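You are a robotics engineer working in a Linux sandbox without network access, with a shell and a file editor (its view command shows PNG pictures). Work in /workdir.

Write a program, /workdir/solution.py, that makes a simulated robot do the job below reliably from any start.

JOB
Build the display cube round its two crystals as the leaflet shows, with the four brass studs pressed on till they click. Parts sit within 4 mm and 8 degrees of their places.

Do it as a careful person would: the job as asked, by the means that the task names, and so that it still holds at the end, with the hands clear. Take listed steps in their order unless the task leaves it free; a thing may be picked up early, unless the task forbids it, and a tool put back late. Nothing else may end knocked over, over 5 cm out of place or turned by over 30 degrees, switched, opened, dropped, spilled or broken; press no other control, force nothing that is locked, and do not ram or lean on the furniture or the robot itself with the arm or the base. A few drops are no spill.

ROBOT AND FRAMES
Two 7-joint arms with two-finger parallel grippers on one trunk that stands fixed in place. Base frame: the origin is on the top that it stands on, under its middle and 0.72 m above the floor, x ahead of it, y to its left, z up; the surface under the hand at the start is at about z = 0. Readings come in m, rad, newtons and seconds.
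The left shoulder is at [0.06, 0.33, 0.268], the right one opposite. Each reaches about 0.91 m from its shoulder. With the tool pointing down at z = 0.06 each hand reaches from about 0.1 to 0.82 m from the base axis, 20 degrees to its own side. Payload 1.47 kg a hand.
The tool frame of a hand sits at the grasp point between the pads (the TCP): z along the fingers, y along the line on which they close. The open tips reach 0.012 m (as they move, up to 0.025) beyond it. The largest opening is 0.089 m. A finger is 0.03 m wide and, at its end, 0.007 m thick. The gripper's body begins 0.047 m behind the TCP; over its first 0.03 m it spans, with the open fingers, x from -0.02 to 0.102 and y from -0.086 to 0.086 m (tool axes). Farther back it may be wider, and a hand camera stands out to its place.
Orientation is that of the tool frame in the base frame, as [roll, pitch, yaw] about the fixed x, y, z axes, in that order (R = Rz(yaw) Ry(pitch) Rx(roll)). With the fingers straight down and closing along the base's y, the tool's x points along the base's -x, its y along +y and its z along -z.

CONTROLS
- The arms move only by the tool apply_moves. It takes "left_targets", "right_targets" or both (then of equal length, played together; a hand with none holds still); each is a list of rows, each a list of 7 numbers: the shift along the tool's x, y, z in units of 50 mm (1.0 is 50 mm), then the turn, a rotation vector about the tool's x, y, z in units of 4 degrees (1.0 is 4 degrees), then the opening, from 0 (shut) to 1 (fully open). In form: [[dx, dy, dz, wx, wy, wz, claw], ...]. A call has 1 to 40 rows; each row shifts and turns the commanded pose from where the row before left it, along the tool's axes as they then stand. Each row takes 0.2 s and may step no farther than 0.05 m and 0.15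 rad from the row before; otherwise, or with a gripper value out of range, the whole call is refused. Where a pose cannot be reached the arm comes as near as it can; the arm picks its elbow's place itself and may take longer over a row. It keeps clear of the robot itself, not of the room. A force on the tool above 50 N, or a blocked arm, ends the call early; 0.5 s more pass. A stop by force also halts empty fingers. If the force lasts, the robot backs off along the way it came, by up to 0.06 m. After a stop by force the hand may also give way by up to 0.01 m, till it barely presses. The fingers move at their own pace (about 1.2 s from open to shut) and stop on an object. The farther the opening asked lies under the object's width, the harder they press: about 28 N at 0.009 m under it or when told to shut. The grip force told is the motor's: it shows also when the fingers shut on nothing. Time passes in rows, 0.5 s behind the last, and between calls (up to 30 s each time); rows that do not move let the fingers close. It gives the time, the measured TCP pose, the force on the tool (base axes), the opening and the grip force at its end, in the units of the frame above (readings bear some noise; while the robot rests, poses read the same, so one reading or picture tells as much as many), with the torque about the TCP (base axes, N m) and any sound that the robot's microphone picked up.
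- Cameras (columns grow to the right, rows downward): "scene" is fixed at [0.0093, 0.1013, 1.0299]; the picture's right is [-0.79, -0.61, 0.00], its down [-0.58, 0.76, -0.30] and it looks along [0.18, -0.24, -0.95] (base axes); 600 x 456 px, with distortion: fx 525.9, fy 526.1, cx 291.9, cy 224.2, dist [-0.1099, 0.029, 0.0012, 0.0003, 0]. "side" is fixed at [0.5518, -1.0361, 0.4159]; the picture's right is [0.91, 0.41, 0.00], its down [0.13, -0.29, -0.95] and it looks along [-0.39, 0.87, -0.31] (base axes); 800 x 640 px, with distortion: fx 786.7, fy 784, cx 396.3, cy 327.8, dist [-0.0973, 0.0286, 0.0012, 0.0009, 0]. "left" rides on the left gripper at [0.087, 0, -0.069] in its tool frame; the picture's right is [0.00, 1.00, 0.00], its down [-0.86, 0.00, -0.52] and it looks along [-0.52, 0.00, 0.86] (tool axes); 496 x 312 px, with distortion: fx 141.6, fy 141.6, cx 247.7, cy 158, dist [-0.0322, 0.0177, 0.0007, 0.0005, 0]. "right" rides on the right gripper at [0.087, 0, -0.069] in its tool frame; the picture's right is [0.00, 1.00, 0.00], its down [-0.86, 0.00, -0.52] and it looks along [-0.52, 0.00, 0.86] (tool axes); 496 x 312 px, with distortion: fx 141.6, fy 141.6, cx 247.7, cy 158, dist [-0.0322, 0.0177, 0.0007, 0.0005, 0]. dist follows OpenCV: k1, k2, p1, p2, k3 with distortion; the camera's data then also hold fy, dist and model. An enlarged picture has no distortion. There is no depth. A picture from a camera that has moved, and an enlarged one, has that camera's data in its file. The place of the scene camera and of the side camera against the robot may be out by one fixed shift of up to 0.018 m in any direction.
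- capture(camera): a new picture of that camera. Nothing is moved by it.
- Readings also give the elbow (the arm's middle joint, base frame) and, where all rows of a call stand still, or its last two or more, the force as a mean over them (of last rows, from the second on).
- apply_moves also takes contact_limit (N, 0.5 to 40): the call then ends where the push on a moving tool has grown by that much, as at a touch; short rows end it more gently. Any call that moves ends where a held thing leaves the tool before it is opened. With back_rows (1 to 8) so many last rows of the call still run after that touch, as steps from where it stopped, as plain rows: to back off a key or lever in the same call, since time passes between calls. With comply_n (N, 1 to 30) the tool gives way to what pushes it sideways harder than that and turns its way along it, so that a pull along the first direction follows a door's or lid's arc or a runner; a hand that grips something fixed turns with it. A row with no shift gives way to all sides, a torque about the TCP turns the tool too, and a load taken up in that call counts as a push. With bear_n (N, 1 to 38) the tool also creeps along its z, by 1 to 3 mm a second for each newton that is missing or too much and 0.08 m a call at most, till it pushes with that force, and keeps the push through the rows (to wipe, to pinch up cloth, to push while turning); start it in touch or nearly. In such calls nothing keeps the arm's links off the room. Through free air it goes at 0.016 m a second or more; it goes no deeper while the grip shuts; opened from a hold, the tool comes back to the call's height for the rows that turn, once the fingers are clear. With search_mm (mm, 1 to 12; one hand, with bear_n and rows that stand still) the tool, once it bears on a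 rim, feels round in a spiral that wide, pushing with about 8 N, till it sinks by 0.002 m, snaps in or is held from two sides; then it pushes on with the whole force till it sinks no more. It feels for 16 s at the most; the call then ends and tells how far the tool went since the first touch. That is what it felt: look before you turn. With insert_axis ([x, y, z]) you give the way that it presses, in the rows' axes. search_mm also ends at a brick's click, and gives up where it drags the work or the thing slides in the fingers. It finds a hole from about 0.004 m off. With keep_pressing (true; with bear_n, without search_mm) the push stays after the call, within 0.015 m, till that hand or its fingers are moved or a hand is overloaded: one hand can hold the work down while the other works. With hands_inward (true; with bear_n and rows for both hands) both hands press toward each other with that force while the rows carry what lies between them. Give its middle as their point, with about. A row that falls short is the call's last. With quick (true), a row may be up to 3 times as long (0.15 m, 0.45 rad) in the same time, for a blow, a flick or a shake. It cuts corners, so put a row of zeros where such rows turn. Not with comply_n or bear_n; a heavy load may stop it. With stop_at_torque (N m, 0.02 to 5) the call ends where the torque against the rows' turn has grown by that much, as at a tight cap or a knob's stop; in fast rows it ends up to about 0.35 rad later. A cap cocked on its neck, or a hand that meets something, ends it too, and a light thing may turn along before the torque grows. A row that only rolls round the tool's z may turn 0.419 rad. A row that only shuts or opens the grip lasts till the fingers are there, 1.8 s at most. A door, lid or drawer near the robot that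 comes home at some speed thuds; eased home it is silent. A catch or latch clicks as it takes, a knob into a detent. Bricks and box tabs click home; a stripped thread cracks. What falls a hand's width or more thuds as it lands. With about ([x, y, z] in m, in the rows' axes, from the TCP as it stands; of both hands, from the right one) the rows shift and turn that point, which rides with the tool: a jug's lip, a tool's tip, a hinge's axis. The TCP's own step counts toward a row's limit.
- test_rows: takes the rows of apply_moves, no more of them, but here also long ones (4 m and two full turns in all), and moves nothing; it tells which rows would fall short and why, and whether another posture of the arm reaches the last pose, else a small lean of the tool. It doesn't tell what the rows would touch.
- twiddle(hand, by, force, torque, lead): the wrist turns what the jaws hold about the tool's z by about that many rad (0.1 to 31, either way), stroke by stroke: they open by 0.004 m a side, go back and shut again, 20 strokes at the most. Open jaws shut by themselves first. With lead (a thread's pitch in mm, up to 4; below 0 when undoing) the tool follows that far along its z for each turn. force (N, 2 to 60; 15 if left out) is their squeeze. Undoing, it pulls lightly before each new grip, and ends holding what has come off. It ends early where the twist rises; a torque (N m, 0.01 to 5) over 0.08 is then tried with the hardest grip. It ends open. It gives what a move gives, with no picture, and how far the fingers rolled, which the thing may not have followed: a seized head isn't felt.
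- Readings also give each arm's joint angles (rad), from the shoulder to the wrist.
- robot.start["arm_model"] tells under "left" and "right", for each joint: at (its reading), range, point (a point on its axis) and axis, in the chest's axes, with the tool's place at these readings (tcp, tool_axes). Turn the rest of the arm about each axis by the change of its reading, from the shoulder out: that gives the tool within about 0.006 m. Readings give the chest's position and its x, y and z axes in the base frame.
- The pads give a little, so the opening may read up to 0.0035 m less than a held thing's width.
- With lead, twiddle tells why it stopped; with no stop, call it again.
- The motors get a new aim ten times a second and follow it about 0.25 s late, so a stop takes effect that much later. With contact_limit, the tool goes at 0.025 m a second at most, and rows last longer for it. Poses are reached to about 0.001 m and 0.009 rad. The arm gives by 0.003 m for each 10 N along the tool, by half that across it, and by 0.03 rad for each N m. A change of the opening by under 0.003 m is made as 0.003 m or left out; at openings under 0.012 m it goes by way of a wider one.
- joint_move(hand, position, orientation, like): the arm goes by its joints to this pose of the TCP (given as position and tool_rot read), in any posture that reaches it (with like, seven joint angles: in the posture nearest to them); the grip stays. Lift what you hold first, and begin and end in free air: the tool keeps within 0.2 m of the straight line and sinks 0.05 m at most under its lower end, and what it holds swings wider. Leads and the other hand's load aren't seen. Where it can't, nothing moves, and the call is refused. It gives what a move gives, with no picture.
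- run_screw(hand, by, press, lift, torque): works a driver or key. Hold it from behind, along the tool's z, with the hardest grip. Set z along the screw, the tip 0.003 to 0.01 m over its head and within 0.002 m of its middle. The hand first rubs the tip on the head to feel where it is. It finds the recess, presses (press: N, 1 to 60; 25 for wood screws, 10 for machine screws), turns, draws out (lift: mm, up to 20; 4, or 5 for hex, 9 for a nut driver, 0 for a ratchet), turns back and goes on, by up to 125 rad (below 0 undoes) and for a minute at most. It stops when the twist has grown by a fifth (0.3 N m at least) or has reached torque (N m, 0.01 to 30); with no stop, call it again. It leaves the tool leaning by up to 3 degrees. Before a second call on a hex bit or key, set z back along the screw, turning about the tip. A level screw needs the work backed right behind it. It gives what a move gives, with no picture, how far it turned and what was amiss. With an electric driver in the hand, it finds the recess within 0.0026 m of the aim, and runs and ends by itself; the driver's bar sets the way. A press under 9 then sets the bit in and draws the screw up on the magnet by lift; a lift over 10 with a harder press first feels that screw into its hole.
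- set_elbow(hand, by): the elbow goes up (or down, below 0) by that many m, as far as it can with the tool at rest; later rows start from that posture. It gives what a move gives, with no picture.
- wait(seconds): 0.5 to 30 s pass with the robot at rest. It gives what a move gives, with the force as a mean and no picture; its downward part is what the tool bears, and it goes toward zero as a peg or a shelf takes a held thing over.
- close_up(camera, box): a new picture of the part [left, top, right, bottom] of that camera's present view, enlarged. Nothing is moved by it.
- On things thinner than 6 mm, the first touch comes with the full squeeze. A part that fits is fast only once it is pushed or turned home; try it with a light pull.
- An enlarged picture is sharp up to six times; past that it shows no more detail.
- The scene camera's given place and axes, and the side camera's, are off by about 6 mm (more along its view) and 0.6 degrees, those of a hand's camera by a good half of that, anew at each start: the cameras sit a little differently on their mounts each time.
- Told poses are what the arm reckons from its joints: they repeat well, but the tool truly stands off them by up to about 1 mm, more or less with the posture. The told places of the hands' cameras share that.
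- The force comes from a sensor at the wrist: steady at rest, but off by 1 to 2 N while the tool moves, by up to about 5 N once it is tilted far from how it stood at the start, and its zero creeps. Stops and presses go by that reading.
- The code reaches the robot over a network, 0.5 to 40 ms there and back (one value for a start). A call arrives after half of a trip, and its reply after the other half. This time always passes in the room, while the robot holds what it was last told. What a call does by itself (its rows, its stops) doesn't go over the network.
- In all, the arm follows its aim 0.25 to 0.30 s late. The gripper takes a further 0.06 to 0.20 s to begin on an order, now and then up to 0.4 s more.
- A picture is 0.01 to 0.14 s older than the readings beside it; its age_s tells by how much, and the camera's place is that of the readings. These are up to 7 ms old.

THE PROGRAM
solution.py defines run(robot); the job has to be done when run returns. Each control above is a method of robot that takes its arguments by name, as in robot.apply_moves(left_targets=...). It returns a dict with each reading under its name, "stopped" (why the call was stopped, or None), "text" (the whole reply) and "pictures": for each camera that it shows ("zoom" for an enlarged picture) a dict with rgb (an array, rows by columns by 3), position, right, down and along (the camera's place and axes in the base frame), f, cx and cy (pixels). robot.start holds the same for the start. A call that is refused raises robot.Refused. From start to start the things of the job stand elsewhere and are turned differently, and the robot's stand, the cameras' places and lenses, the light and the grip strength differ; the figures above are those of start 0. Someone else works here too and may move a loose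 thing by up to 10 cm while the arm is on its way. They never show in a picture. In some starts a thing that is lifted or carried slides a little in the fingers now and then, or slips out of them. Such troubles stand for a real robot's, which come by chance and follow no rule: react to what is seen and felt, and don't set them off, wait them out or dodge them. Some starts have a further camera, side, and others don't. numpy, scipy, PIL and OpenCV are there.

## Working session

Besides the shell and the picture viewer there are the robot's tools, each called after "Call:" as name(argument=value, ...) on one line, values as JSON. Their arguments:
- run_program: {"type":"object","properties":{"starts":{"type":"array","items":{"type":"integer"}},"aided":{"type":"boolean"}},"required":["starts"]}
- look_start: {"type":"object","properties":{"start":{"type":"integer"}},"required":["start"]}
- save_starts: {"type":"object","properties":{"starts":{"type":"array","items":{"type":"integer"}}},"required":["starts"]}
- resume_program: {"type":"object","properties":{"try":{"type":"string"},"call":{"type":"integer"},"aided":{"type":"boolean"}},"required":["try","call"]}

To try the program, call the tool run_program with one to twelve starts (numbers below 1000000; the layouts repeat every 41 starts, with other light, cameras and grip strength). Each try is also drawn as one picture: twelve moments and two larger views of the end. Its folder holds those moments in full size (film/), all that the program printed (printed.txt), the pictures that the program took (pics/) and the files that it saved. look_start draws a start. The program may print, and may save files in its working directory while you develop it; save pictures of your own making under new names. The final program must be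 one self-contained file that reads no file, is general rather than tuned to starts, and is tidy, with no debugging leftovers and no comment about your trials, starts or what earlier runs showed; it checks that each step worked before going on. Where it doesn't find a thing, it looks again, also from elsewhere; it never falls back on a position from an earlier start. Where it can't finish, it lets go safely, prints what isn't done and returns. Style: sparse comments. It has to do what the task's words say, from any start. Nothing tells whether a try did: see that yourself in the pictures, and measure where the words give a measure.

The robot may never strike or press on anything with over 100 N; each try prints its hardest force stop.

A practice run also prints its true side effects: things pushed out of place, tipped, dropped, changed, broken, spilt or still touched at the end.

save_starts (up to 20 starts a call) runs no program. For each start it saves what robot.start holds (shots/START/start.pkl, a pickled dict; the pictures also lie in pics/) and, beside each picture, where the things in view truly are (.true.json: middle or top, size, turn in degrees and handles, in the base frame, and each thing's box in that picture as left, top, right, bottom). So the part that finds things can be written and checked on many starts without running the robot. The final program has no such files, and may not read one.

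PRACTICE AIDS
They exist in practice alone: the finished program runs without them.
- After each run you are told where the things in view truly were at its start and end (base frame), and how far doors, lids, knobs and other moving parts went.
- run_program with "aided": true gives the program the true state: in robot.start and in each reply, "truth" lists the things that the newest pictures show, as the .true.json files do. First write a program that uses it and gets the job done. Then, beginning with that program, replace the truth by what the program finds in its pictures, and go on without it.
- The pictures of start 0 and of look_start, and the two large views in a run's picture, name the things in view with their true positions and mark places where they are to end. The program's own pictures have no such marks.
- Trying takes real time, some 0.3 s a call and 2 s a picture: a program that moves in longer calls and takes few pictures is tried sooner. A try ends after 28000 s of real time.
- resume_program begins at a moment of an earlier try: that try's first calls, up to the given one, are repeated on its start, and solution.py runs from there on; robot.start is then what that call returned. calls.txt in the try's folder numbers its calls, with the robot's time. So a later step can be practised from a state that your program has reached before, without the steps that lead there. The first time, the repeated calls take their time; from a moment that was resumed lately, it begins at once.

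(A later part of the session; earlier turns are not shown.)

```bash
cd /workdir && cat src/e_parts.py src/f_world.py
```

```text
# ---------------------------------------------------------------- the kit

FLOOR, RIM = .018, .04  # heights of the plinth's top and of its channels
RING_X, RING_Y = .031, -.008
SIDE_X, BACK_Y, TAB_Y = .0782, .0555, .032
GLASS, PANE_HEIGHT, MIRROR_HEIGHT = .005, .1, .112
CLIP_BODY, CLIP_TOP = .016, .03
RACK_FLOOR = .01
SLOTS = [flat(0, .1, np.pi / 2, RACK_FLOOR), flat(-.04, -.05, 0, RACK_FLOOR), flat(.04, -.05, 0, RACK_FLOOR)]
STEEP = (0, .2, -.2, .35, -.35, .5, -.5, .65, -.65, .8, .95, 1.1)  # all the tilts of a hand that are tried
LEAFLET = frame((0, -.0955, 0), rot([1.08, 0, 0]))  # its face: x across, y up the page


def plinth_shape():
    slab = brick(.199, .135, 0, FLOOR)
    channels = [brick(.012, .0976, FLOOR, RIM, x=x) for x in (-SIDE_X, SIDE_X)]
    channels.append(brick(.1366, .012, FLOOR, RIM, y=BACK_Y))
    edges = slab.edges("any", lowest=1)[:4] + [e for c in channels for e in loop(c.rings[1], "bright")]
    for x in (-RING_X, RING_X):
        edges += loop(circle(.0172, .0251, x, RING_Y), "bright") + loop(circle(.0135, .0251, x, RING_Y), "bright", -1)
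    return Shape(channels + [slab], edges, .0031)


def crystal_shape(cue, *profile):
    body = turned(*profile)
    return Shape([body, turned((.0125, 0), (.0125, .009))], body.edges(cue, lowest=1), .002)


def stud_shape():
    body = turned((.00615, 0), (.008, .0021), (.008, .011), (.0055, .0157))
    return Shape([body], body.edges("warm") + loop(body.rings[-1], "any"), .0012)


def clip_shape():
    body = brick(.0132, .02, 0, CLIP_BODY)
    pin = turned((.0025, CLIP_BODY), (.0025, .026), (.0008, CLIP_TOP))
    return Shape([body, pin], body.edges("any", lowest=1) + loop(body.rings[1], "any") + pin.edges("any", lowest=3)
                 + loop(circle(.0008, CLIP_TOP, n=8), "any"), .001)


def pane_shape(length, height, tabs_at=(), whole=False):
    tabs = [Solid(oblong(GLASS, .012, height, y=y), oblong(GLASS, .012, .1076, y=y), oblong(.003, .01, .1088, y=y))
            for y in tabs_at]
    pane = brick(GLASS, length, 0 if whole else .024, height)
    edges = [e for tab in tabs for e in tab.edges("teal", lowest=1)]
    if whole:
        return Shape(tabs, edges + pane.edges("teal"), .003, [pane])
    edges += loop(pane.rings[1], "teal")
    return Shape(tabs, edges + pane.edges("teal", lowest=2), .002, [pane]) if tabs else Shape([pane], edges, .0025)


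def foot_shape(kind):
    pane = brick(GLASS, kind.body[0][1], 0, MIRROR_HEIGHT if kind is MIRROR else PANE_HEIGHT)
    return Shape([pane], pane.edges("teal"), .004, least=12)


def top_shape():
    pane, knob = brick(.188, .104, 0, GLASS), turned((.008, GLASS), (.01, .01), (.01, .025), (.008, .027))
    edges = pane.edges("teal") + loop(knob.rings[-1], "any")
    edges += [e for x in (-.078, .078) for y in (-TAB_Y, TAB_Y) for e in loop(circle(.0061, GLASS, x, y), "bright", -1)]
    return Shape([knob], edges, .004, [pane])


def rack_shape():
    board = brick(.19, .26, 0, RACK_FLOOR)
    rims = [put(T, oblong(GLASS, *size)) for T, size in zip(SLOTS, ((.13, MIRROR_HEIGHT), *[(.09, PANE_HEIGHT)] * 2))]
    return Shape([board], board.edges("warm") + [e for rim in rims for e in loop(rim, "teal")], .006)


def leaflet_shape():
    page, normal = put(LEAFLET, oblong(.421, .299, 0, y=.1495)), LEAFLET[:3, 2]
    edges = [(a, b, normal, normal, np.cross(b - a, normal), False, "any") for a, b in zip(page, np.roll(page, -1, 0))]
    return Shape([], edges, .012, [Solid(oblong(.42, .193, 0), oblong(.42, .01, .265, y=.05))])


class Kind:
    """body: boxes as size x, size y, from z, to z, rounding; depth: how far the part sinks into its place."""

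    def __init__(self, name, shape, body, count=1, depth=0.0, grips=(), spare_grips=()):
        self.name, self.shape, self.body, self.count = name, shape, body, count
        self.depth, self.grips, self.spare_grips = depth, grips, spare_grips
        self.height = max(b[3] for b in body)
        self.radius = max(np.hypot(b[0] / 2 - b[4], b[1] / 2 - b[4]) + b[4] for b in body)
        self.round = body[0][4] > 0
        self.upright_pane = self.height > .1 > self.radius
        self.lift = max(self.height + (.035 if self.upright_pane else .015), .06)
        self.tilts, self.all_tilts = (0, .25, -.25, .5) if self.upright_pane else (0, .2, -.2), STEEP
        self.base, self.forms, self.lean = self, [self], 0.0

    def may_lie(self, cue, middle, rests, marks=()):
        """Adds the ways in which it rests after a fall (lean and roll, in degrees), as kinds with the foot toward x."""
        body, *others = self.shape.solids
        edges = [*body.edges(cue, not self.round), *(e for solid in others for e in solid.edges("any")), *marks]
        for lean, roll in np.radians(rests):
            R = rot([0, -lean, 0]) @ rz(roll)
            T = frame((middle * np.sin(lean), 0, -(self.shape.corners @ R[2]).min()), R)
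            shape = Shape([solid.tipped(T) for solid in self.shape.solids], tipped(T, edges), .0012)
            (x, y, z), inverted = np.abs(shape.corners).max(0), lean > 3
            grip = Grip(None if inverted else ALONG, 2 * y, .0015, put(T, middle * UP)[2], middle < .01)
            form = Kind(self.name, shape, [(2 * x, 2 * y, 0, z, y * inverted)], grips=[grip])
            form.base, form.lean, form.lift = self, lean, self.lift
            self.forms.append(form)

    def balls(self):
        grids = [np.meshgrid(*[np.linspace(a, b, int((b - a) / .02) + 2)
                               for a, b in ((-x / 2 + r / 2, x / 2 - r / 2), (-y / 2 + r / 2, y / 2 - r / 2),
                                            (z0 + .004, z1))], [.0085]) for x, y, z0, z1, r in self.body]
        return np.vstack([np.stack(g, -1).reshape(-1, 4) for g in grids])


# The hand's yaw on the part (None for any), the part's width there, heights of the finger tips and the grip's middle,
# whether that is always at the fingers' far corner, how far a tilted hand stays short of the part's middle,
# and, for a grip on a pane's tabs, where it is along the pane.
Grip = namedtuple("Grip", "yaw width tips hold corner short tab", defaults=[False, 0.0, None])
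ACROSS, ALONG = np.pi / 2, 0.0

PLINTH = Kind("plinth", plinth_shape(), [(.2, .136, 0, FLOOR, 0)])
CUBE = Kind("cube", PLINTH.shape, [(.188, .124, 0, .16, 0)])
RACK = Kind("rack", rack_shape(), [(.19, .26, 0, RACK_FLOOR, 0)])
SHEET = Kind("leaflet", leaflet_shape(), [(.42, .193, 0, .265, 0)])
TALL = Kind("tall crystal", crystal_shape("purple", (.01285, .009), (.0144, .0306), (.0122, .0514), (.001, .0697)),
            [(.029, .029, 0, .07, .0145)], 1, .007, [Grip(None, .0285, .016, .033)])
SQUAT = Kind("squat crystal", crystal_shape("warm", (.012, .0093), (.0188, .0212), (.0187, .0315), (.009, .0426)),
             [(.038, .038, 0, .043, .019)], 1, .007, [Grip(None, .0375, .013, .028)])
MIRROR = Kind("mirror", pane_shape(.13, MIRROR_HEIGHT), [(GLASS, .13, 0, MIRROR_HEIGHT, 0)], 1, .02,
              [Grip(ACROSS, GLASS, .076, .096)])
SIDE = Kind("side pane", pane_shape(.09, PANE_HEIGHT, (-TAB_Y, TAB_Y)), [(GLASS, .09, 0, .109, 0)], 2, .022,
            [Grip(ACROSS, GLASS, .066, .086)])
CLIP = Kind("clip", clip_shape(), [(.0132, .02, 0, CLIP_BODY, 0), (.005, .005, 0, CLIP_TOP, .0025)], 4, .009,
            [Grip(ACROSS, .0132, .003, .01), Grip(ALONG, .02, .003, .01)],
            [Grip(None, .005, .018, .024), *[Grip(ACROSS, .0132, .003, .01, short=d) for d in (.008, .011)]])
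TOP = Kind("top pane", top_shape(), [(.188, .104, 0, GLASS, 0), (.02, .02, 0, .027, .01)], 1, .014,
           [Grip(ACROSS, .022, .008, .018)], [Grip(None, .022, .008, .018)])
STUD = Kind("stud", stud_shape(), [(.016, .016, 0, .016, .008)], 4, .009, [Grip(None, .016, .0025, .009)])
LYING = copy(SIDE)  # a side pane that has fallen: only its tabs fit between the fingers
LYING.shape = pane_shape(.09, PANE_HEIGHT, (-TAB_Y, TAB_Y), whole=True)
LYING.grips = [Grip(ALONG, 2 * (TAB_Y - abs(y)) + .012, -RIM, .104, tab=y) for y in (0, -TAB_Y, TAB_Y)]
LYING.all_tilts = (-.75, -.6, -.9, -.45, -1.05, -1.2, 1.2, -1.4, 1.4, -1.57, 1.57)
TALL.may_lie("purple", .033, [(86, 0), (96, 0)])
SQUAT.may_lie("warm", .026, [(73, 0), (90, 0), (131, 0), (180, 0)])
CLIP.may_lie("any", .008, [(90, 0), (90, 90)])
STUD.may_lie("warm", .0065, [(49, 0), (90, 0), (118, 0), (180, 0)],
             loop(circle(.0055, .0157), "any")
             + tipped(frame(R=rot([np.pi, 0, 0])), loop(circle(.0033, 0), "bright", -1)))


class Part:
    def __init__(self, kind, pose):
        self.kind, self.pose = kind, pose
        self.placed = False

    @property
    def at(self):
        return self.pose[:3, 3]

    def corners(self):
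        return put(self.pose, self.kind.shape.corners)

    def blocks(self):
        T = self.pose
        if self.kind is SHEET:
            return [block(T @ LEAFLET, (0, .14, -.076), (.43, .33, .16))]
        blocks = [block(T, (0, 0, (z0 + z1) / 2), (x, y, z1 - z0), r) for x, y, z0, z1, r in self.kind.body]
        if self.kind is PLINTH:
            blocks += [block(T, (x, 0, RIM / 2), (.012, .097, RIM)) for x in (-SIDE_X, SIDE_X)]
            blocks += [block(T, (0, BACK_Y, RIM / 2), (.136, .012, RIM))]
            blocks += [drum(T @ flat(x, RING_Y), 0, .025, .0172) for x in (-RING_X, RING_X)]
        if self.kind is RACK:
            blocks += [block(T @ slot, (0, 0, 0), (.019, y, .036)) for slot, y in zip(SLOTS, (.146, .106, .106))]
        return blocks


def grasp(grip, yaw, tilt):
    """The tool's pose in the part's frame; a tilted hand takes a low part nearer to the fingers' lower corner."""
    R = down(yaw, tilt)
    if grip.tab is not None:
        corner = vec(.0015 * np.sign(R[0, 2]), grip.tab, PANE_HEIGHT + .0005 + min(.004 * np.tan(abs(tilt)), .03))
        return frame(corner - R @ vec(.015 * np.sign(tilt), 0, tip_of(grip.width)), R)
    aside = .009 * (1 if grip.corner else np.clip(tilt / .5, -1, 1) * (grip.hold - grip.tips < .014))
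    back = (grip.hold - grip.tips - (.015 - abs(aside)) * np.sin(abs(tilt))) / np.cos(tilt)
    middle = grip.hold * UP - grip.short * unit(R[:, 2] * [1, 1, 0]) * (tilt != 0)
    return frame(middle - R @ vec(-aside, 0, tip_of(grip.width) - back), R)


# ---------------------------------------------------------------- the work place

# tool: the tool in the part's frame; away: the straight way out from there; posture: the arm at that way's far end.
Way = namedtuple("Way", "cost arm grip yaw tilt tool away opening posture")
ROOMY, TIGHT, AWKWARD = range(3)  # how little room a plan makes do with
DRAG_GAP = .045


class Bench:
    """The robot, the things round it, and the ways to reach them."""

    def __init__(self, robot):
        self.robot = robot
        self.arms = left, right = [Arm(robot, name) for name in HANDS]
        left.other, right.other = right, left
        shoulders = [arm.kin.shoulder for arm in self.arms]
        left.stand = right.stand = self.stand = stand_blocks(shoulders)
        left.guard = right.guard = guard_balls(shoulders)
        self.parts, self.lost, self.builders = [], [], []
        self.rng = np.random.default_rng(0)

    def every(self, kind):
        return [p for p in self.parts if p.kind.base is kind]

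    def the(self, kind):
        return next(iter(self.every(kind)), None)

    def holder(self, part):
        return next((arm for arm in self.arms if arm.load and arm.load.part is part), None)

    def shift(self, part, pose):
        """Notes a part's new pose; what is built on the plinth goes along with that."""
        change, part.pose = pose @ inv(part.pose), pose
        for p in self.parts if part.kind is PLINTH else ():
            p.pose = change @ p.pose if p.placed else p.pose

    def blinds(self, view, posture=None):
        """The robot as balls that may hide things from this camera."""
        balls = [[.006 - .224 * z, 0, .1 + z, .034] for z in np.arange(0, .7, .03)]
        balls += [[-.14, 0, .8, .09], [0, 0, .02, .056], [0, 0, .07, .05]]
        balls += [[x, 0, .1, .036] for x in (-.07, -.035, .03, .055)]
        for arm in self.arms:
            x, y, _ = arm.kin.shoulder
            balls += [[x, y, z, .051] for z in np.arange(.02, .17, .02)] + [[x - .065, y, .025, .04]]
            balls += [[*at, .014] for at in circle(.051, 0, x, y, n=16)]
            balls += list((arm.body(posture)[:len(LINK)] if arm is view.arm else arm.body()) + [0, 0, 0, .008])
            if arm.load:
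                load, T = arm.load.part.kind.balls(), view.tool if arm is view.arm else arm.T
                balls += list(np.c_[put(T @ arm.load.pose, load[:, :3]), load[:, 3] + .005])
        balls = np.array(balls)
        return balls[norm(balls[:, :3] - view.T[:3, 3]) > balls[:, 3] + .01]

    def walls(self):
        """Bounds the work place, which lies before the leaflet: what is behind and beside it is kept clear of."""
        blocks = [block(frame(), (-1.35, 0, 0), (2, 6, 4))]
        if self.the(SHEET) is None:
            return blocks + [block(frame(), (1.6, 0, 0), (2, 6, 4)), block(frame(), (0, 1.47, 0), (6, 2, 4))]
        T = self.the(SHEET).pose
        left = min(-.6, put(inv(T), self.arms[0].kin.shoulder)[0] - .14)
        return blocks + [block(T, (0, 1.1, 0), (6, 2, 4)), block(T, (left - 1, 0, 0), (2, 6, 4)),
                         block(T, (1.66, 0, 0), (2, 3, .32)), block(T, (1.55, 0, 0), (2, .26, .62))]

    def obstacles(self, without=None, above=0.0):
        blocks = [b for p in self.parts if p is not without and not self.holder(p) for b in p.blocks()] + self.walls()
        return [b for b in blocks if inv(b[0])[2, 3] + np.abs(b[0][:3, 2]) @ b[1] > above]

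    def resting(self, arm):
        """A folded posture, turned as far out of the other arm's way as the room allows."""
        q = np.tile(vec(0, -.5, 0, 1.9, 0, 1.74, 0), (9, 1))
        q[:, 0] = np.linspace(-1.2, .4, 9)
        space = Space(arm, self.obstacles(), MAX_GAP, alone=True)
        return q[np.argmax(np.minimum(space.room(q), .012))]

    def way(self, arm, part, pose, grip, yaws, tilt, level=ROOMY):
        """The best way for this hand to come in on the part standing at pose, or None."""
        if norm(pose[:2, 3] - arm.kin.shoulder[:2]) > .9:
            return None
        things, other = self.obstacles(part, pose[2, 3] + grip.tips - .001), self.resting(arm.other)
        tools = np.array([grasp(grip, yaw, tilt) for yaw in yaws])
        allowed = arm.allows(pose @ tools)
        for slack in ([.016], [.009], [.007] + [.046] * (part.kind is STUD))[level]:
            opening = grip.width + slack
            space = Space(arm, things, opening, margin=.004 if level == ROOMY else .0015, other=other)
            if slack > .02:  # fingers that come in wide may shut a little way into a guarded zone
                for gap in (grip.width, grip.width + slack / 2):
                    shut = Space(arm, things, gap, margin=0)
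                    shut.guard = arm.guard - [0, 0, 0, .006]
                    allowed &= shut.hand_room(pose @ tools) > 0
            free = np.flatnonzero((space.hand_room(pose @ tools) > 0) & allowed)
            for i, q, cost in space.postures(pose @ tools[free], arm.q)[:10]:
                goal = pose @ tools[free[i]]
                slanted = [-goal[:3, 2]] if abs(tilt) > .25 and pose[2, 3] < .005 else []
                for direction in [UP] + slanted:
                    away = part.kind.lift * direction
                    outside = space.slide(q, moved(goal, away))
                    if outside is not None and all(np.abs(outside - bad).max() > .3 for bad in arm.shunned):
                        return Way(cost, arm, grip, yaws[free[i]], tilt, tools[free[i]], away, opening, outside)
        return None

    @staticmethod
    def yaws(yaw, level=ROOMY):
        return np.linspace(0, 2 * np.pi, (12, 36, 72)[level], False) if yaw is None else [yaw, yaw + np.pi]

    def carry_plan(self, part, target, arms, level, relay=False):
        """The best way to pick the part such that the same grip can also set it down at target."""
        kind, best, price = part.kind, None, np.inf
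        for tilt in kind.all_tilts if relay or level == AWKWARD else kind.tilts:
            for arm in arms:
                for rank, grip in enumerate([*kind.grips, *(kind.spare_grips if relay else ())]):
                    extra = 2 * abs(tilt) + .5 * rank
                    pick = extra + .4 < price and self.way(arm, part, part.pose, grip, self.yaws(grip.yaw, level),
                                                           tilt, level)
                    if not pick or pick.cost + extra + .2 > price:
                        continue
                    place = self.way(arm, part, target, grip, self.yaws(None if relay else grip.yaw), tilt,
                                     min(level, TIGHT))
                    if place and pick.cost + place.cost + extra < price:
                        best, price = pick, pick.cost + place.cost + extra
        return best

    def free_spots(self, part):
        """Open places on the table, first those that a hand can come to in the most ways."""
        x, y = np.meshgrid(np.arange(-.42, .48, .02), np.arange(-.5, -.14, .02))
        spots = put(self.the(SHEET).pose, np.c_[x.ravel(), y.ravel(), np.full(x.size, .004)])
        things = self.obstacles(part)
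        room = np.min([distance(b, spots) for b in things + self.stand], 0) - part.kind.radius
        folded = np.min([norm(spots[:, :2] - at) for at in ([0, 0], *[a.kin.shoulder[:2] for a in self.arms])], 0)
        worth = np.minimum(room, .06) + .3 * np.minimum(folded, .22) - .05 * norm(spots - self.the(PLINTH).at)
        chosen = []
        for k in np.argsort(-worth):
            if room[k] > .02 and len(chosen) < 12 and all(norm(spots[k] - spots[c]) > .05 for c in chosen):
                chosen.append(k)
        turns = [down(yaw, tilt) for yaw in self.yaws(None)[::2] for tilt in (-.3, 0, .5, .9)]
        spaces = [Space(arm, things, .05, other=self.resting(arm.other)) for arm in self.builders]
        for k in chosen:
            goals = [frame(spots[k] + .03 * UP, R) for R in turns]
            ways = {i for space in spaces for i, _, _ in space.postures(goals, self.resting(self.arms[0]))}
            worth[k] += .15 * len(ways) / len(turns)
        return [flat(*spots[k, :2]) for k in sorted(chosen, key=lambda k: -worth[k])[:6]]

    def in_reach(self, part, level):
        return any(self.way(arm, part, part.pose, grip, self.yaws(grip.yaw, level), tilt, level)
                   for tilt in part.kind.all_tilts for arm in self.arms
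                   for grip in [*part.kind.grips, *part.kind.spare_grips])

    def relay_plan(self, part, target, level):
        """For a part that no one grip can bring to its place: a way to pick it, and a spot to take it from anew."""
        home = part.pose
        for spot in self.free_spots(part) if self.in_reach(part, level) else ():
            part.pose = spot
            onward = self.carry_plan(part, target, self.builders, level)
            part.pose = home
            pick = onward and self.carry_plan(part, spot, self.arms, level, relay=True)
            if pick:
                return pick, spot
        return None, None

    def plan(self, parts, target):
        """One of the parts, a way to pick it, and the spot where it must first be set down, if any."""
        for level in (ROOMY, TIGHT, AWKWARD):
            for part in parts:
                pick = self.carry_plan(part, target, self.builders, level)
                if pick:
                    return part, pick, None
            for part in parts:
                pick, spot = (None, None) if part.kind.upright_pane else self.relay_plan(part, target, level)
                if pick:
                    return part, pick, spot
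        raise OutOfReach(parts[0])

    def shift_plan(self, part, spots):
        """The part, a way to pick it, and one of the spots to take it to."""
        for level in (ROOMY, TIGHT, AWKWARD):
            for spot in spots:
                pick = self.carry_plan(part, spot, self.arms, level, relay=True)
                if pick:
                    return part, pick, spot
        raise OutOfReach(part)

    def turn_plan(self, part):
        """A way to pick a fallen part, and a spot and tilt of the hand at which it will be nearer to upright."""
        (grip,), spots = part.kind.grips, self.free_spots(part)
        tilts = np.linspace(0 if grip.corner else -.42, 1.08, 7)
        turns = {(a, np.clip(b - a, -part.kind.lean, part.kind.lean)) for a in tilts for b in tilts if a != b}
        for start, turn in sorted(turns, key=lambda t: (-round(abs(t[1]), 3), t[1] < 0, abs(t[0]))):
            for level, arm in [(level, arm) for level in (ROOMY, TIGHT, AWKWARD) for arm in self.builders]:
                yaws = self.yaws(None, level) if part.kind.round else [np.pi * (turn < 0)]
                pick = self.way(arm, part, part.pose, grip, yaws, start, level)
                for spot in spots[:3] if pick else ():
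                    if self.way(arm, part, spot, grip, self.yaws(None), start + turn):
                        return part, pick, spot, start + turn
        raise OutOfReach(part)

    def stroke_way(self, strokes, demerits, gap, things, pushed=()):
        """Picks among strokes of the finger tips (steps by ways): the arm, its posture above, the start and the end."""
        for arm in self.arms:
            before, during = (Space(arm, blocks, gap, margin=.0015, other=self.resting(arm.other))
                              for blocks in ([*things, *pushed], things))
            room = np.min([before.hand_room(strokes[0]), *map(during.hand_room, strokes)], 0)
            free = np.flatnonzero((room > 0) & arm.allows(strokes[0]))
            free = free[np.argsort(demerits[free])[:30]]
            for i, q, _ in sorted(before.postures(strokes[0, free], arm.q), key=lambda f: f[2] + .05 * f[0])[:10]:
                start, stop = strokes[[0, -1], free[i]]
                above, there = before.slide(q, moved(start, .06 * UP)), during.slide(q, stop)
                if above is not None and there is not None and during.slide(there, moved(stop, .06 * UP)) is not None:
                    return arm, above, start, stop
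        return None

    def shove_plan(self, part):
        """A stroke of the shut finger tips that pushes a small part toward the open, and the part's pose after it."""
        others, radius = self.obstacles(part, part.at[2] + .002), part.kind.radius
        trails = part.at + circle(1, 0, n=16)[:, None] * np.linspace(0, .07, 8)[:, None]
        low, high = (np.min([distance(b, trails + z * UP) for b in others + self.stand], 0) for z in (.008, .08))
        worth = np.minimum(low, .04) + np.minimum(high, .12)
        worth[np.minimum.accumulate(low, 1) < min(low[0, 0], radius) - .001] = 0
        gains = worth[:, 2:] - worth[0, 0] - .1 * norm(trails[:, 2:] - part.at)
        turns = [down(yaw, tilt) for tilt in STEEP for yaw in self.yaws(None, TIGHT)]
        tools = np.array([frame(.003 * UP - R @ fingertip(R), R) for R in turns])
        for aside, k in product((0, .005, -.005), np.argsort(-gains.max(1))[:np.sum(gains.max(1) > 0)]):
            end = trails[k, 2 + gains[k].argmax()]
            heading = unit(end - part.at)
            points = np.linspace(part.at - (radius + .018) * heading, end - .018 * heading, 6)
            strokes = np.array([frame(p + aside * np.cross(UP, heading)) @ tools for p in points])
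            askew = np.abs(np.sin(2 * np.arcsin((tools[:, :3, 1] @ heading).clip(-1, 1))))
            way = self.stroke_way(strokes, askew + lean_of(-tools.T), 0, others, part.blocks())
            if way:
                return *way, moved(part.pose, end - part.at)
        return None

    def drag_plan(self, part):
        """A stroke that drags a fallen pane by its face to where a hand can take it, and the pane's pose after it."""
        home, others = part.pose, self.obstacles(part)
        middle, slope = frame(put(home, PANE_HEIGHT / 2 * UP)), np.cross(UP, home[:3, 0]) * np.sign(home[2, 0])
        turns = [down(yaw, tilt) for tilt in (0, .4, -.4, .8) for yaw in self.yaws(None)]
        tools = middle @ frame(R=rot(slope)) @ [frame(GLASS / 2 * UP - R @ fingertip(R, DRAG_GAP), R) for R in turns]
        shifts = np.vstack([np.zeros(3), *[circle(r, 0, n=12) for r in (.02, .04, .07, .1)]])
        moves = sorted(product(shifts, np.radians(range(-120, 121, 30))), key=lambda m: norm(m[0]) + .04 * abs(m[1]))
        for shift, turn in moves[1:]:
            steps = middle @ [flat(*shift[:2] * t, turn * t) for t in np.linspace(0, 1, 8)] @ inv(middle)
            points = np.array([put(T @ home, LYING.balls()[:, :3]) for T in steps])
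            room = Space.apart(points, 0, others + self.stand)
            if room.min() > min(room[0], 0) - .004:
                part.pose = steps[-1] @ home
                way = self.in_reach(part, ROOMY) and self.stroke_way(steps[:, None] @ tools, np.arange(len(tools)),
                                                                     DRAG_GAP, others)
                end, part.pose = part.pose, home
                if way:
                    return *way, end
        return None
```

```bash
cd /workdir && cat src/b_plan.py src/h_move.py src/dbg.py
```

```text
def tip_of(gap):
    """How far the finger tips reach past the TCP."""
    return np.sqrt(.055 ** 2 - (gap / 2 - .009) ** 2) - .030


def fingertip(R, gap=0.0):
    """The lowest place on the fingers' ends, in the frame of a tool that is turned by R."""
    return vec(-.0135 * np.sign(R[2, 0]) * (abs(R[2, 0]) > .1), 0, tip_of(gap))


def hand_balls(gap):
    tip, half = tip_of(gap), gap / 2
    wide = gap / MAX_GAP
    elbow = vec(.046 + .031 * wide, -.047 - .025 * wide ** 2)
    balls = [[.086, 0, -.079, .021], [.058, 0, -.102, .012], [-.04, 0, -.103, .026], [0, 0, -.15, .043]]
    for s in (-1, 1):
        balls += [[x, s * (half + .0035), tip - .0038, .0038] for x in (-.012, -.004, .004, .012)]
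        balls += [[x, s * (half + .0085), tip - z, .0085] for x in (-.007, .007) for z in (.016, .03, .044)]
        balls += [[0, s * elbow[0], elbow[1], .013],
                  [0, s * (elbow[0] + half + .012) / 2, (elbow[1] + tip - .047) / 2, .013],
                  [0, s * .017, -.112, .04], [.008, s * .025, -.07, .028], [-.008, s * .025, -.07, .028]]
    return vec(*balls)


def block(T, centre, size, round_=0.0):
    """An obstacle: a box with its upright edges rounded."""
    return inv(T @ frame(centre)), vec(*size) / 2, round_


def drum(T, z0, z1, radius):
    return block(T, (0, 0, (z0 + z1) / 2), (2 * radius, 2 * radius, z1 - z0), radius)


def distance(obstacle, points):
    back, half, r = obstacle
    d = np.abs(put(back, points)) - half
    x, y = d[..., 0] + r, d[..., 1] + r
    side = np.hypot(np.maximum(x, 0), np.maximum(y, 0)) + np.minimum(np.maximum(x, y), 0) - r
    z = d[..., 2]
    return np.hypot(np.maximum(side, 0), np.maximum(z, 0)) + np.minimum(np.maximum(side, z), 0)


def stand_blocks(shoulders):
    blocks = [drum(frame(), 0, .047, .049), drum(frame(), 0, .09, .04),
              block(frame(), (-.008, 0, .1), (.17, .054, .026), .005),
              drum(frame((.006, 0, .1), rot([0, -.22, 0])), 0, .8, .023),
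              block(frame(), (-.13, 0, .8), (.16, .2, .16))]
    for x, y, _ in shoulders:
        blocks += [drum(flat(x, y), 0, .17, .048), drum(flat(x, y), 0, .013, .064),
                   block(flat(x, y), (-.06, 0, .03), (.07, .055, .04))]
    return blocks


def guard_balls(shoulders):
    """The zones round the arms' feet that the robot itself won't let a hand into."""
    return np.vstack([vec([.017, 0, .06, .07], [.009, 0, .13, .061], [.005, 0, .16, .061], [.003, 0, .19, .064])
                      + [x, y, 0, 0] for x, y, _ in shoulders])


# ---------------------------------------------------------------- motion

MAX_GAP = .0888
JOINT_MARGIN = .16


class Space:
    """What one arm has to keep clear of, at one moment."""

    def __init__(self, arm, things, gap=None, load=None, margin=.004, other=None, alone=False):
        self.kin, self.things, self.margin = arm.kin, things, margin
        self.stand, self.guard, self.shunned = arm.stand, arm.guard, arm.shunned
        self.hand = hand_balls(arm.gap if gap is None else gap)
        self.fingers = len(self.hand)
        if load is not None:
            self.hand = np.vstack([self.hand, load])
        self.other = vec([0, 0, 9, 0]) if alone else arm.other.body(other)

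    def hand_points(self, T):
        return np.einsum("nij,kj->nki", T[:, :3, :3], self.hand[:, :3]) + T[:, None, :3, 3]

    @staticmethod
    def apart(points, radii, blocks):
        room = np.full(len(points), 1.0)
        low, high = points.min((0, 1)), points.max((0, 1))
        for b in blocks:
            if distance(b, (low + high) / 2) < norm(high - low) / 2 + .12:
                room = np.minimum(room, (distance(b, points) - radii).min(1))
        return room

    def hand_room(self, T):
        """Clearance of the gripper and its load beyond the margin; below 0 is too close."""
        points, r = self.hand_points(T), self.hand[:, 3]
        spare = np.where(r > .01, .004, 0) + self.margin
        floor = (points[..., 2] - r - np.where(r > .01, .008, 0))[:, :self.fingers].min(1)
        if self.margin > .005:
            floor = np.minimum(floor, (points[..., 2] - r).min(1) - self.margin)
        guarded = norm(points[:, :self.fingers, None] - self.guard[:, :3]) - self.guard[:, 3] - r[:self.fingers, None]
        return np.minimum.reduce([self.apart(points, r + spare, self.things),
                                  self.apart(points, r + spare + .001, self.stand),
                                  guarded.min((1, 2)) - min(self.margin, .006) + .0015,
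                                  np.where(floor > 0, 1, floor)])

    def room(self, q):
        q = np.atleast_2d(q)
        links, T = self.kin.balls(q)
        r = LINK_BALLS[:, 4]
        big = self.hand[:, 3] > .008
        moving = np.concatenate([links, self.hand_points(T)[:, big]], 1)
        size = np.r_[r, self.hand[big, 3]]
        index = np.r_[LINK, np.full(big.sum(), 7)]
        arm = LINK >= 2
        rooms = [self.hand_room(T), links[:, arm, 2].min(1) - .08,
                 self.apart(links[:, arm], r[arm] + .012, self.things),
                 self.apart(links[:, arm], r[arm] + .008, self.stand),
                 (norm(moving[:, :, None] - self.other[:, :3]) - size[:, None] - self.other[:, 3]).min((1, 2)) - .028]
        for near, far in ((LINK <= 2, index >= 5), (LINK == 1, index == 4), ((LINK == 3) | (LINK == 4), index == 7)):
            gaps = norm(links[:, near, None] - moving[:, None, far]) - r[near, None] - size[far]
            rooms.append(gaps.min((1, 2)) - .021)
        return np.minimum.reduce(rooms)

    def postures(self, goals, now):
        """For each goal, clear postures that reach it: (goal's index, posture, cost), cheapest first."""
        if not len(goals):
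            return []
        kin = self.kin
        seeds, owner = [], []
        for i, T in enumerate(goals):
            x, y, _ = (put(T, [0, 0, -.24]) - kin.shoulder) * kin.mirror
            heading, reach = np.arctan2(y, x), np.hypot(x, y)
            lean, bend = np.interp(reach, [.1, .4, .7], [-.6, .1, 1.1]), np.interp(reach, [.1, .4, .7], [2.8, 2.1, .7])
            trials = [[heading - s, lean, s, bend, 0, 1.2, 0] for s in (0, .7, -.7)]
            trials += [[heading - s * .6, .9, s * 1.7, bend, -s * .9, 1.5, 0] for s in (1, -1)]
            seeds += trials + [now]
            owner += [i] * (len(trials) + 1)
        seeds, owner = np.array(seeds), np.array(owner)
        goals = np.array(goals)[owner]
        seeds[:, 0] = np.clip(wrap(seeds[:, 0]), -2.8, 2.8)
        rel = kin.fk(seeds)[:, :3, :3].transpose(0, 2, 1) @ goals[:, :3, :3]
        roll = np.arctan2(rel[:, 1, 0] - rel[:, 0, 1], rel[:, 0, 0] + rel[:, 1, 1])
        seeds[:, 6] = np.clip(wrap(seeds[:, 6] + roll * kin.mirror[1]), -2.8, 2.8)
        q, ok = kin.ik(goals, seeds, slack=JOINT_MARGIN)
        ok &= (q[:, 3] > .5) & (q[:, 3] < 2.8)
        ok &= (np.abs(q[:, 2]) < 2.4) & (np.abs(q[:, 4]) < 2.2) & (np.abs(q[:, 5]) > .15)
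        for posture in self.shunned:
            ok &= np.abs(q - posture).max(1) > .3
        q, owner = q[ok], owner[ok]
        if not len(q):
            return []
        room = self.room(q)
        edge = np.minimum(q - kin.low, kin.high - q).min(1)
        cost = (.06 * np.abs(q - now) @ vec(1, 1, 1, 1, .6, .6, .4) + .15 * np.abs(q[:, 2]) + .1 * np.abs(q[:, 4])
                + 25 * np.maximum(.025 - room, 0) + 2 * np.maximum(.4 - edge, 0) + np.maximum(.9 - q[:, 3], 0))
        return [(owner[k], q[k], cost[k]) for k in np.argsort(cost) if room[k] > 0]

    def slide(self, q, goal):
        """The posture after a straight move to goal, or None if that isn't clear."""
        start = self.kin.fk(q)
        steps = int(max(norm(goal[:3, 3] - start[:3, 3]) / .015, norm(turn_between(start, goal)) / .1)) + 1
        path = []
        for k in range(1, steps + 1):
            new, ok = self.kin.ik(between(start, goal, k / steps), q, steps=12, slack=0)
            if not ok[0] or np.abs(new[0] - q).max() > .3:
                return None
            q = new[0]
            path.append(q)
        path = np.array(path)
        edge = np.minimum(path - self.kin.low, self.kin.high - path).min()
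        return q if edge > JOINT_MARGIN - .05 and q[3] > .4 and self.room(path).min() > 0 else None

    def route(self, start, goal, rng):
        """Clear joint-space waypoints from start to goal, or None."""
        ends = np.minimum(self.room([start, goal]), 0) - .0005
        lowest = min(self.kin.fk([start, goal])[:, 2, 3].min() - .015, .2)

        def clear(a, b):
            n = int(np.abs(b - a) @ vec(.7, .7, .4, .5, .25, .3, .1) / .02) + 2
            q = np.linspace(a, b, n)
            need = np.minimum(np.where(norm(q - start) < .5, ends[0], 0), np.where(norm(q - goal) < .5, ends[1], 0))
            T = self.kin.fk(q)
            if T[:, 2, 2].max() > .3 or T[:, 2, 3].min() < lowest:
                return False
            return all((self.room(q[k::4]) >= need[k::4]).all() for k in range(min(4, n)))

        def shorten(path):
            out = [path[0]]
            while len(path) > 1:
                k = next(k for k in range(len(path) - 1, 0, -1) if k == 1 or clear(path[0], path[k]))
                out.append(path[k])
                path = path[k:]
            return out

        def raised(q, dz):
            up, ok = self.kin.ik(moved(self.kin.fk(q), dz * UP), q, slack=JOINT_MARGIN)
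            return up[0] if ok[0] else q

        if clear(start, goal):
            return [start, goal]
        for height in (.12, .18, .24, .32):
            path = [start, *(raised(q, max(height - self.kin.fk(q)[2, 3], 0)) for q in (start, goal)), goal]
            if all(clear(a, b) for a, b in zip(path, path[1:])):
                return shorten(path)
        trees = [([start], [-1]), ([goal], [-1])]
        low = np.maximum(np.minimum(start, goal) - .9, self.kin.low + JOINT_MARGIN)
        high = np.minimum(np.maximum(start, goal) + .9, self.kin.high - JOINT_MARGIN)

        def grow(tree, target, reach):
            k = int(np.argmin(norm(np.array(tree[0]) - target)))
            d = target - tree[0][k]
            new = tree[0][k] + d * min(1, reach / (norm(d) + 1e-9))
            if self.room(new)[0] <= 0 or not clear(tree[0][k], new):
                return False
            tree[0].append(new)
            tree[1].append(k)
            return True

        def trace(tree):
            k, path = len(tree[0]) - 1, []
            while k >= 0:
                path.append(tree[0][k])
                k = tree[1][k]
            return path

        for n in range(700):
            a, b = trees[n % 2], trees[1 - n % 2]
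            if grow(a, rng.uniform(low, high), rng.choice([.3, .6, 1.2])) and grow(b, a[0][-1], 99):
                return shorten(trace(trees[0])[::-1] + trace(trees[1])[1:])
        return None


def turn_between(A, B):
    return rotvec(A[:3, :3].T @ B[:3, :3])


def between(A, B, t):
    return frame(A[:3, 3] + t * (B[:3, 3] - A[:3, 3]), A[:3, :3] @ rot(t * turn_between(A, B)))


# ---------------------------------------------------------------- moving about

class Mover(Bench):
    def space(self, arm, margin):
        load = None
        if arm.load:
            load = arm.load.part.kind.balls()
            load[:, :3] = put(arm.load.pose, load[:, :3])
        return Space(arm, self.obstacles(arm.load and arm.load.part), load=load, margin=margin)

    def confirm_hold(self, arm):
        if arm.load and not arm.holding():
            part, arm.load = arm.load.part, None
            part.pose = flat(*arm.T[:2, 3])
            log("  DROPPED", part.kind.name, mm(arm.T), arm.reply["stopped"])  # DEBUG
            raise Lost(part)

    def travel(self, arm, posture):
        """Takes the arm, with what it holds, to this posture by a clear route."""
        for _ in range(4):
            path = (self.space(arm, .012).route(arm.q, posture, self.rng)
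                    or self.space(arm, .006).route(arm.q, posture, self.rng))
            if path is None:
                break
            mishap(self, arm, path)  # DEBUG
            there = arm.swing(path, self.space(arm, .006))
            self.confirm_hold(arm)
            if there:
                return
        arm.shunned.append(posture)
        raise NoWay(f"the {arm.name} arm finds no way")

    def rise(self, arm):
        """Takes the hand straight up from among the things, as far as that is clear."""
        for height in (.2, .16, .12):
            goal = moved(arm.T, (height - arm.T[2, 3]) * UP)
            if height > arm.T[2, 3] + .01 and self.space(arm, 0).slide(arm.q, goal) is not None:
                arm.glide(goal)
                return

    def make_room(self, arm):
        rest = self.resting(arm.other)
        if np.abs(arm.other.q - rest).max() > .2:
            if Space(arm.other, []).room(rest)[0] < .01:
                self.travel(arm, self.resting(arm))
            self.travel(arm.other, rest)

    def send(self, arm, posture, gap=MAX_GAP):
        """Takes an empty hand to a posture; first its fingers are set, where nothing is in their way."""
        self.make_room(arm)
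        swept = np.vstack([hand_balls(g) for g in np.linspace(arm.gap, gap, 7)])
        if Space.apart(put(arm.T, swept[None, :, :3]), swept[:, 3], self.obstacles())[0] < .004:
            self.rise(arm)
        if abs(gap - arm.claw * MAX_GAP) > .0005:
            arm.grip(gap)
        self.travel(arm, posture)

    def stations(self, arm):
        """Postures from which the camera sees the plinth from all round, from near and far."""
        space = Space(arm, self.obstacles(), MAX_GAP, margin=.012, other=self.resting(arm.other))
        near, over, far = (0, vec(.05, 0, .085)), (.6, vec(0, 0, .15)), (.3, vec(-.05, 0, .29))
        chosen = []
        for k, first in enumerate((near, over, far, near, over, near, far, over)):
            goals = [frame(self.the(PLINTH).at + (RIM + rise) * UP - R @ back, R)
                     for tilt, back in (first, near, over) for rise in (0, .04)
                     for R in [down(k * np.pi / 4 + d, tilt) for d in (0, .3, -.3)]]
            found = space.postures(goals, chosen[-1] if chosen else arm.q)
            chosen += [min(found, key=lambda f: f[2] + .1 * f[0])[1]] if found else []
        return chosen

    def calibrate(self, arm):
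        """Finds how the hand's camera sits on its mount, by looking at the plinth from several sides."""
        plinth = self.the(PLINTH)
        stations = self.stations(arm)
        if len(stations) < 4:
            return
        sights, known, height = [], plinth.pose, 0.0
        for k, posture in enumerate(sorted(stations, key=lambda q: q[6])):
            self.send(arm, posture)
            view = arm.zoom(round_about(plinth.corners(), .012))
            pose, quality = seek_plinth(view, moved(plinth.pose, height * UP))
            snap("cal", view, (PLINTH.shape, pose))  # DEBUG
            log("cal", arm.name, mm(pose), round(quality, 2))  # DEBUG
            if quality > .7:
                sights.append((view, match(PLINTH.shape, view, pose, .001)))
                plinth.pose, height = flat(*pose[:2, 3], yaw_of(pose)), pose[2, 3]
            elif k > len(sights) or len(stations) == 4:
                raise Lost(plinth)
        spread = vec(.004, .004, .006, .008, .008, .008, .01, .01, .001, .002, .002, .05)

        def errors(x):
            pose, mount = plinth.pose @ nudge(x[6:] * spread[6:]), nudge(x[:6] * spread[:6])
            return np.concatenate([.3 * x] + [.3 * misfit(v, pose, m, v.told @ mount) for v, m in sights])

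        best = least_squares(errors, np.zeros(12), loss="soft_l1", f_scale=.5)
        log("mount", best.x * spread * 1e3, np.median(np.abs(best.fun)) / .3, np.percentile(np.abs(best.fun), 90) / .3)  # DEBUG
        if np.percentile(np.abs(best.fun), 85) > .3 * 1.6:
            raise Lost(plinth)
        arm.mount = best.x[:6] * spread[:6]
        seen = plinth.pose @ nudge(best.x[6:] * spread[6:])
        shift = seen[:3, 3] - known[:3, 3]
        if not self.builders or norm(shift) > .005:
            shift[:2] = 0
        arm.bias = arm.bias + shift
        arm.T, arm.aim = moved(arm.T, -shift), moved(arm.aim, -shift)
        plinth.pose = flat(*(seen[:3, 3] - shift)[:2], yaw_of(seen))
        log("bias", arm.bias * 1e3, mm(plinth.pose))  # DEBUG
        self.builders.append(arm)

np.set_printoptions(precision=4,suppress=True,linewidth=170)  # DEBUG
def log(*a):  # DEBUG
    with open('log.txt','a') as f: print(*a,file=f)  # DEBUG
TRUTH=[[]]  # DEBUG
class Spy:  # DEBUG
    def __init__(s,robot): s.robot=robot; s.note(robot.start)  # DEBUG
    def note(s,r):  # DEBUG
        th=r.get('truth',[]); th=[t for v in th.values() for t in v] if isinstance(th,dict) else th  # DEBUG
        TRUTH[0]=th+[dict(o,old=1) for o in TRUTH[0] if not any(t['name']==o['name'] and norm(vec(*t['centre'])-o['centre'])<.012 for t in th)][:40]; return r  # DEBUG
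    def __getattr__(s,n): return getattr(s.robot,n)  # DEBUG
    def close_up(s,**k): return s.note(s.robot.close_up(**k))  # DEBUG
    def capture(s,**k): return s.note(s.robot.capture(**k))  # DEBUG
def tell(robot,name):  # DEBUG
    th=[t for c in ('scene','left','right') for t in robot.capture(camera=c).get('truth',[]) if t['name']==TN.get(name,name)]  # DEBUG
    log('  TRUTH',name,sorted({(tuple(t['centre']),t['tilt']) for t in th}))  # DEBUG
TN={'plinth':'cube plinth','mirror':'mirror pane','clip':'chrome clip','stud':'brass stud','rack':'pane holder'}  # DEBUG
def terr(kind,pose):  # DEBUG
    c=put(pose,[0,0,kind.height/2 if kind.name!='plinth' else .02]); T=[t for t in TRUTH[0] if t['name']==TN.get(kind.name,kind.name)]  # DEBUG
    if not T: return ''  # DEBUG
    t=min(T,key=lambda t:norm(t['centre']-c)); return '%s%s t%d'%('OLD' if 'old' in t else 'TRUE',np.round((t['centre']-c)@pose[:3,:3]*1e3,1),t['tilt'])  # DEBUG
def mm(T): return '[%.1f %.1f %.1f | %.1f %.1f %.1f]'%(*(T[:3,3]*1e3),*np.degrees(Rotation.from_matrix(T[:3,:3]).as_euler('xyz')))  # DEBUG
SNAP=[0]  # DEBUG
MISHAP={'side pane':(1,0)}  # DEBUG
CUT=5  # DEBUG
DOOM=[None,None]  # DEBUG
def doom(robot,place):  # DEBUG
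    DOOM[1]=DOOM[1] or np.random.default_rng(int(robot.start['pictures']['scene']['rgb'].sum())+len(MISHAP)); r=DOOM[1].uniform(size=3); p,lift=MISHAP.get(place.kind.name,(0,0))  # DEBUG
    DOOM[0]=None if r[0]>p else 0 if r[1]<lift else .15+.85*r[2]  # DEBUG
def mishap(job,arm,path):  # DEBUG
    if arm.load and arm.load.part.kind is not LYING and DOOM[0] is not None and (DOOM[0]==0)==(path is None):  # DEBUG
        f,DOOM[0]=DOOM[0],None  # DEBUG
        if path: u=f*(len(path)-1); k=int(u); arm.swing(path[:k+1]+[path[k]+(u-k)*(path[k+1]-path[k])],job.space(arm,.006))  # DEBUG
        else: arm.glide(moved(arm.aim,.025*UP*(not arm.load.part.kind.upright_pane)))  # DEBUG
        log('INJECT',round(f,2)); arm.grip(arm.gap+.006); arm.grip(0); job.confirm_hold(arm)  # DEBUG
def snap(name,view,*items):  # DEBUG
    import pickle  # DEBUG
    im=view.rgb[...,::-1].copy()  # DEBUG
    for shape,pose in items:  # DEBUG
        for p in shape.shown(view,pose)[1]: cv2.circle(im,tuple(int(x) for x in p*16),10,(0,0,255),-1,cv2.LINE_AA,4)  # DEBUG
    SNAP[0]+=1; cv2.putText(im,'%d %s'%(SNAP[0],name),(4,14),0,.5,(0,255,255),1); cv2.imwrite('s%03d_%s.jpg'%(SNAP[0],name.replace(' ','_')),im)  # DEBUG
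    d={k:v for k,v in view.__dict__.items() if k not in('cache','arm')}; d['mount']=view.arm.mount.copy() if view.arm else None; d['hand']=view.arm.name if view.arm else None; d['poses']=[p for _,p in items]  # DEBUG
    pickle.dump(d,open('s%03d.pkl'%SNAP[0],'wb'))  # DEBUG
def keep(name,looks):  # DEBUG
    import pickle  # DEBUG
    pickle.dump([({k:v for k,v in l.view.__dict__.items() if k not in('cache','arm')},l.view.arm and l.view.arm.name,l.table) for l in looks],open(name+'.pkl','wb'))  # DEBUG
```

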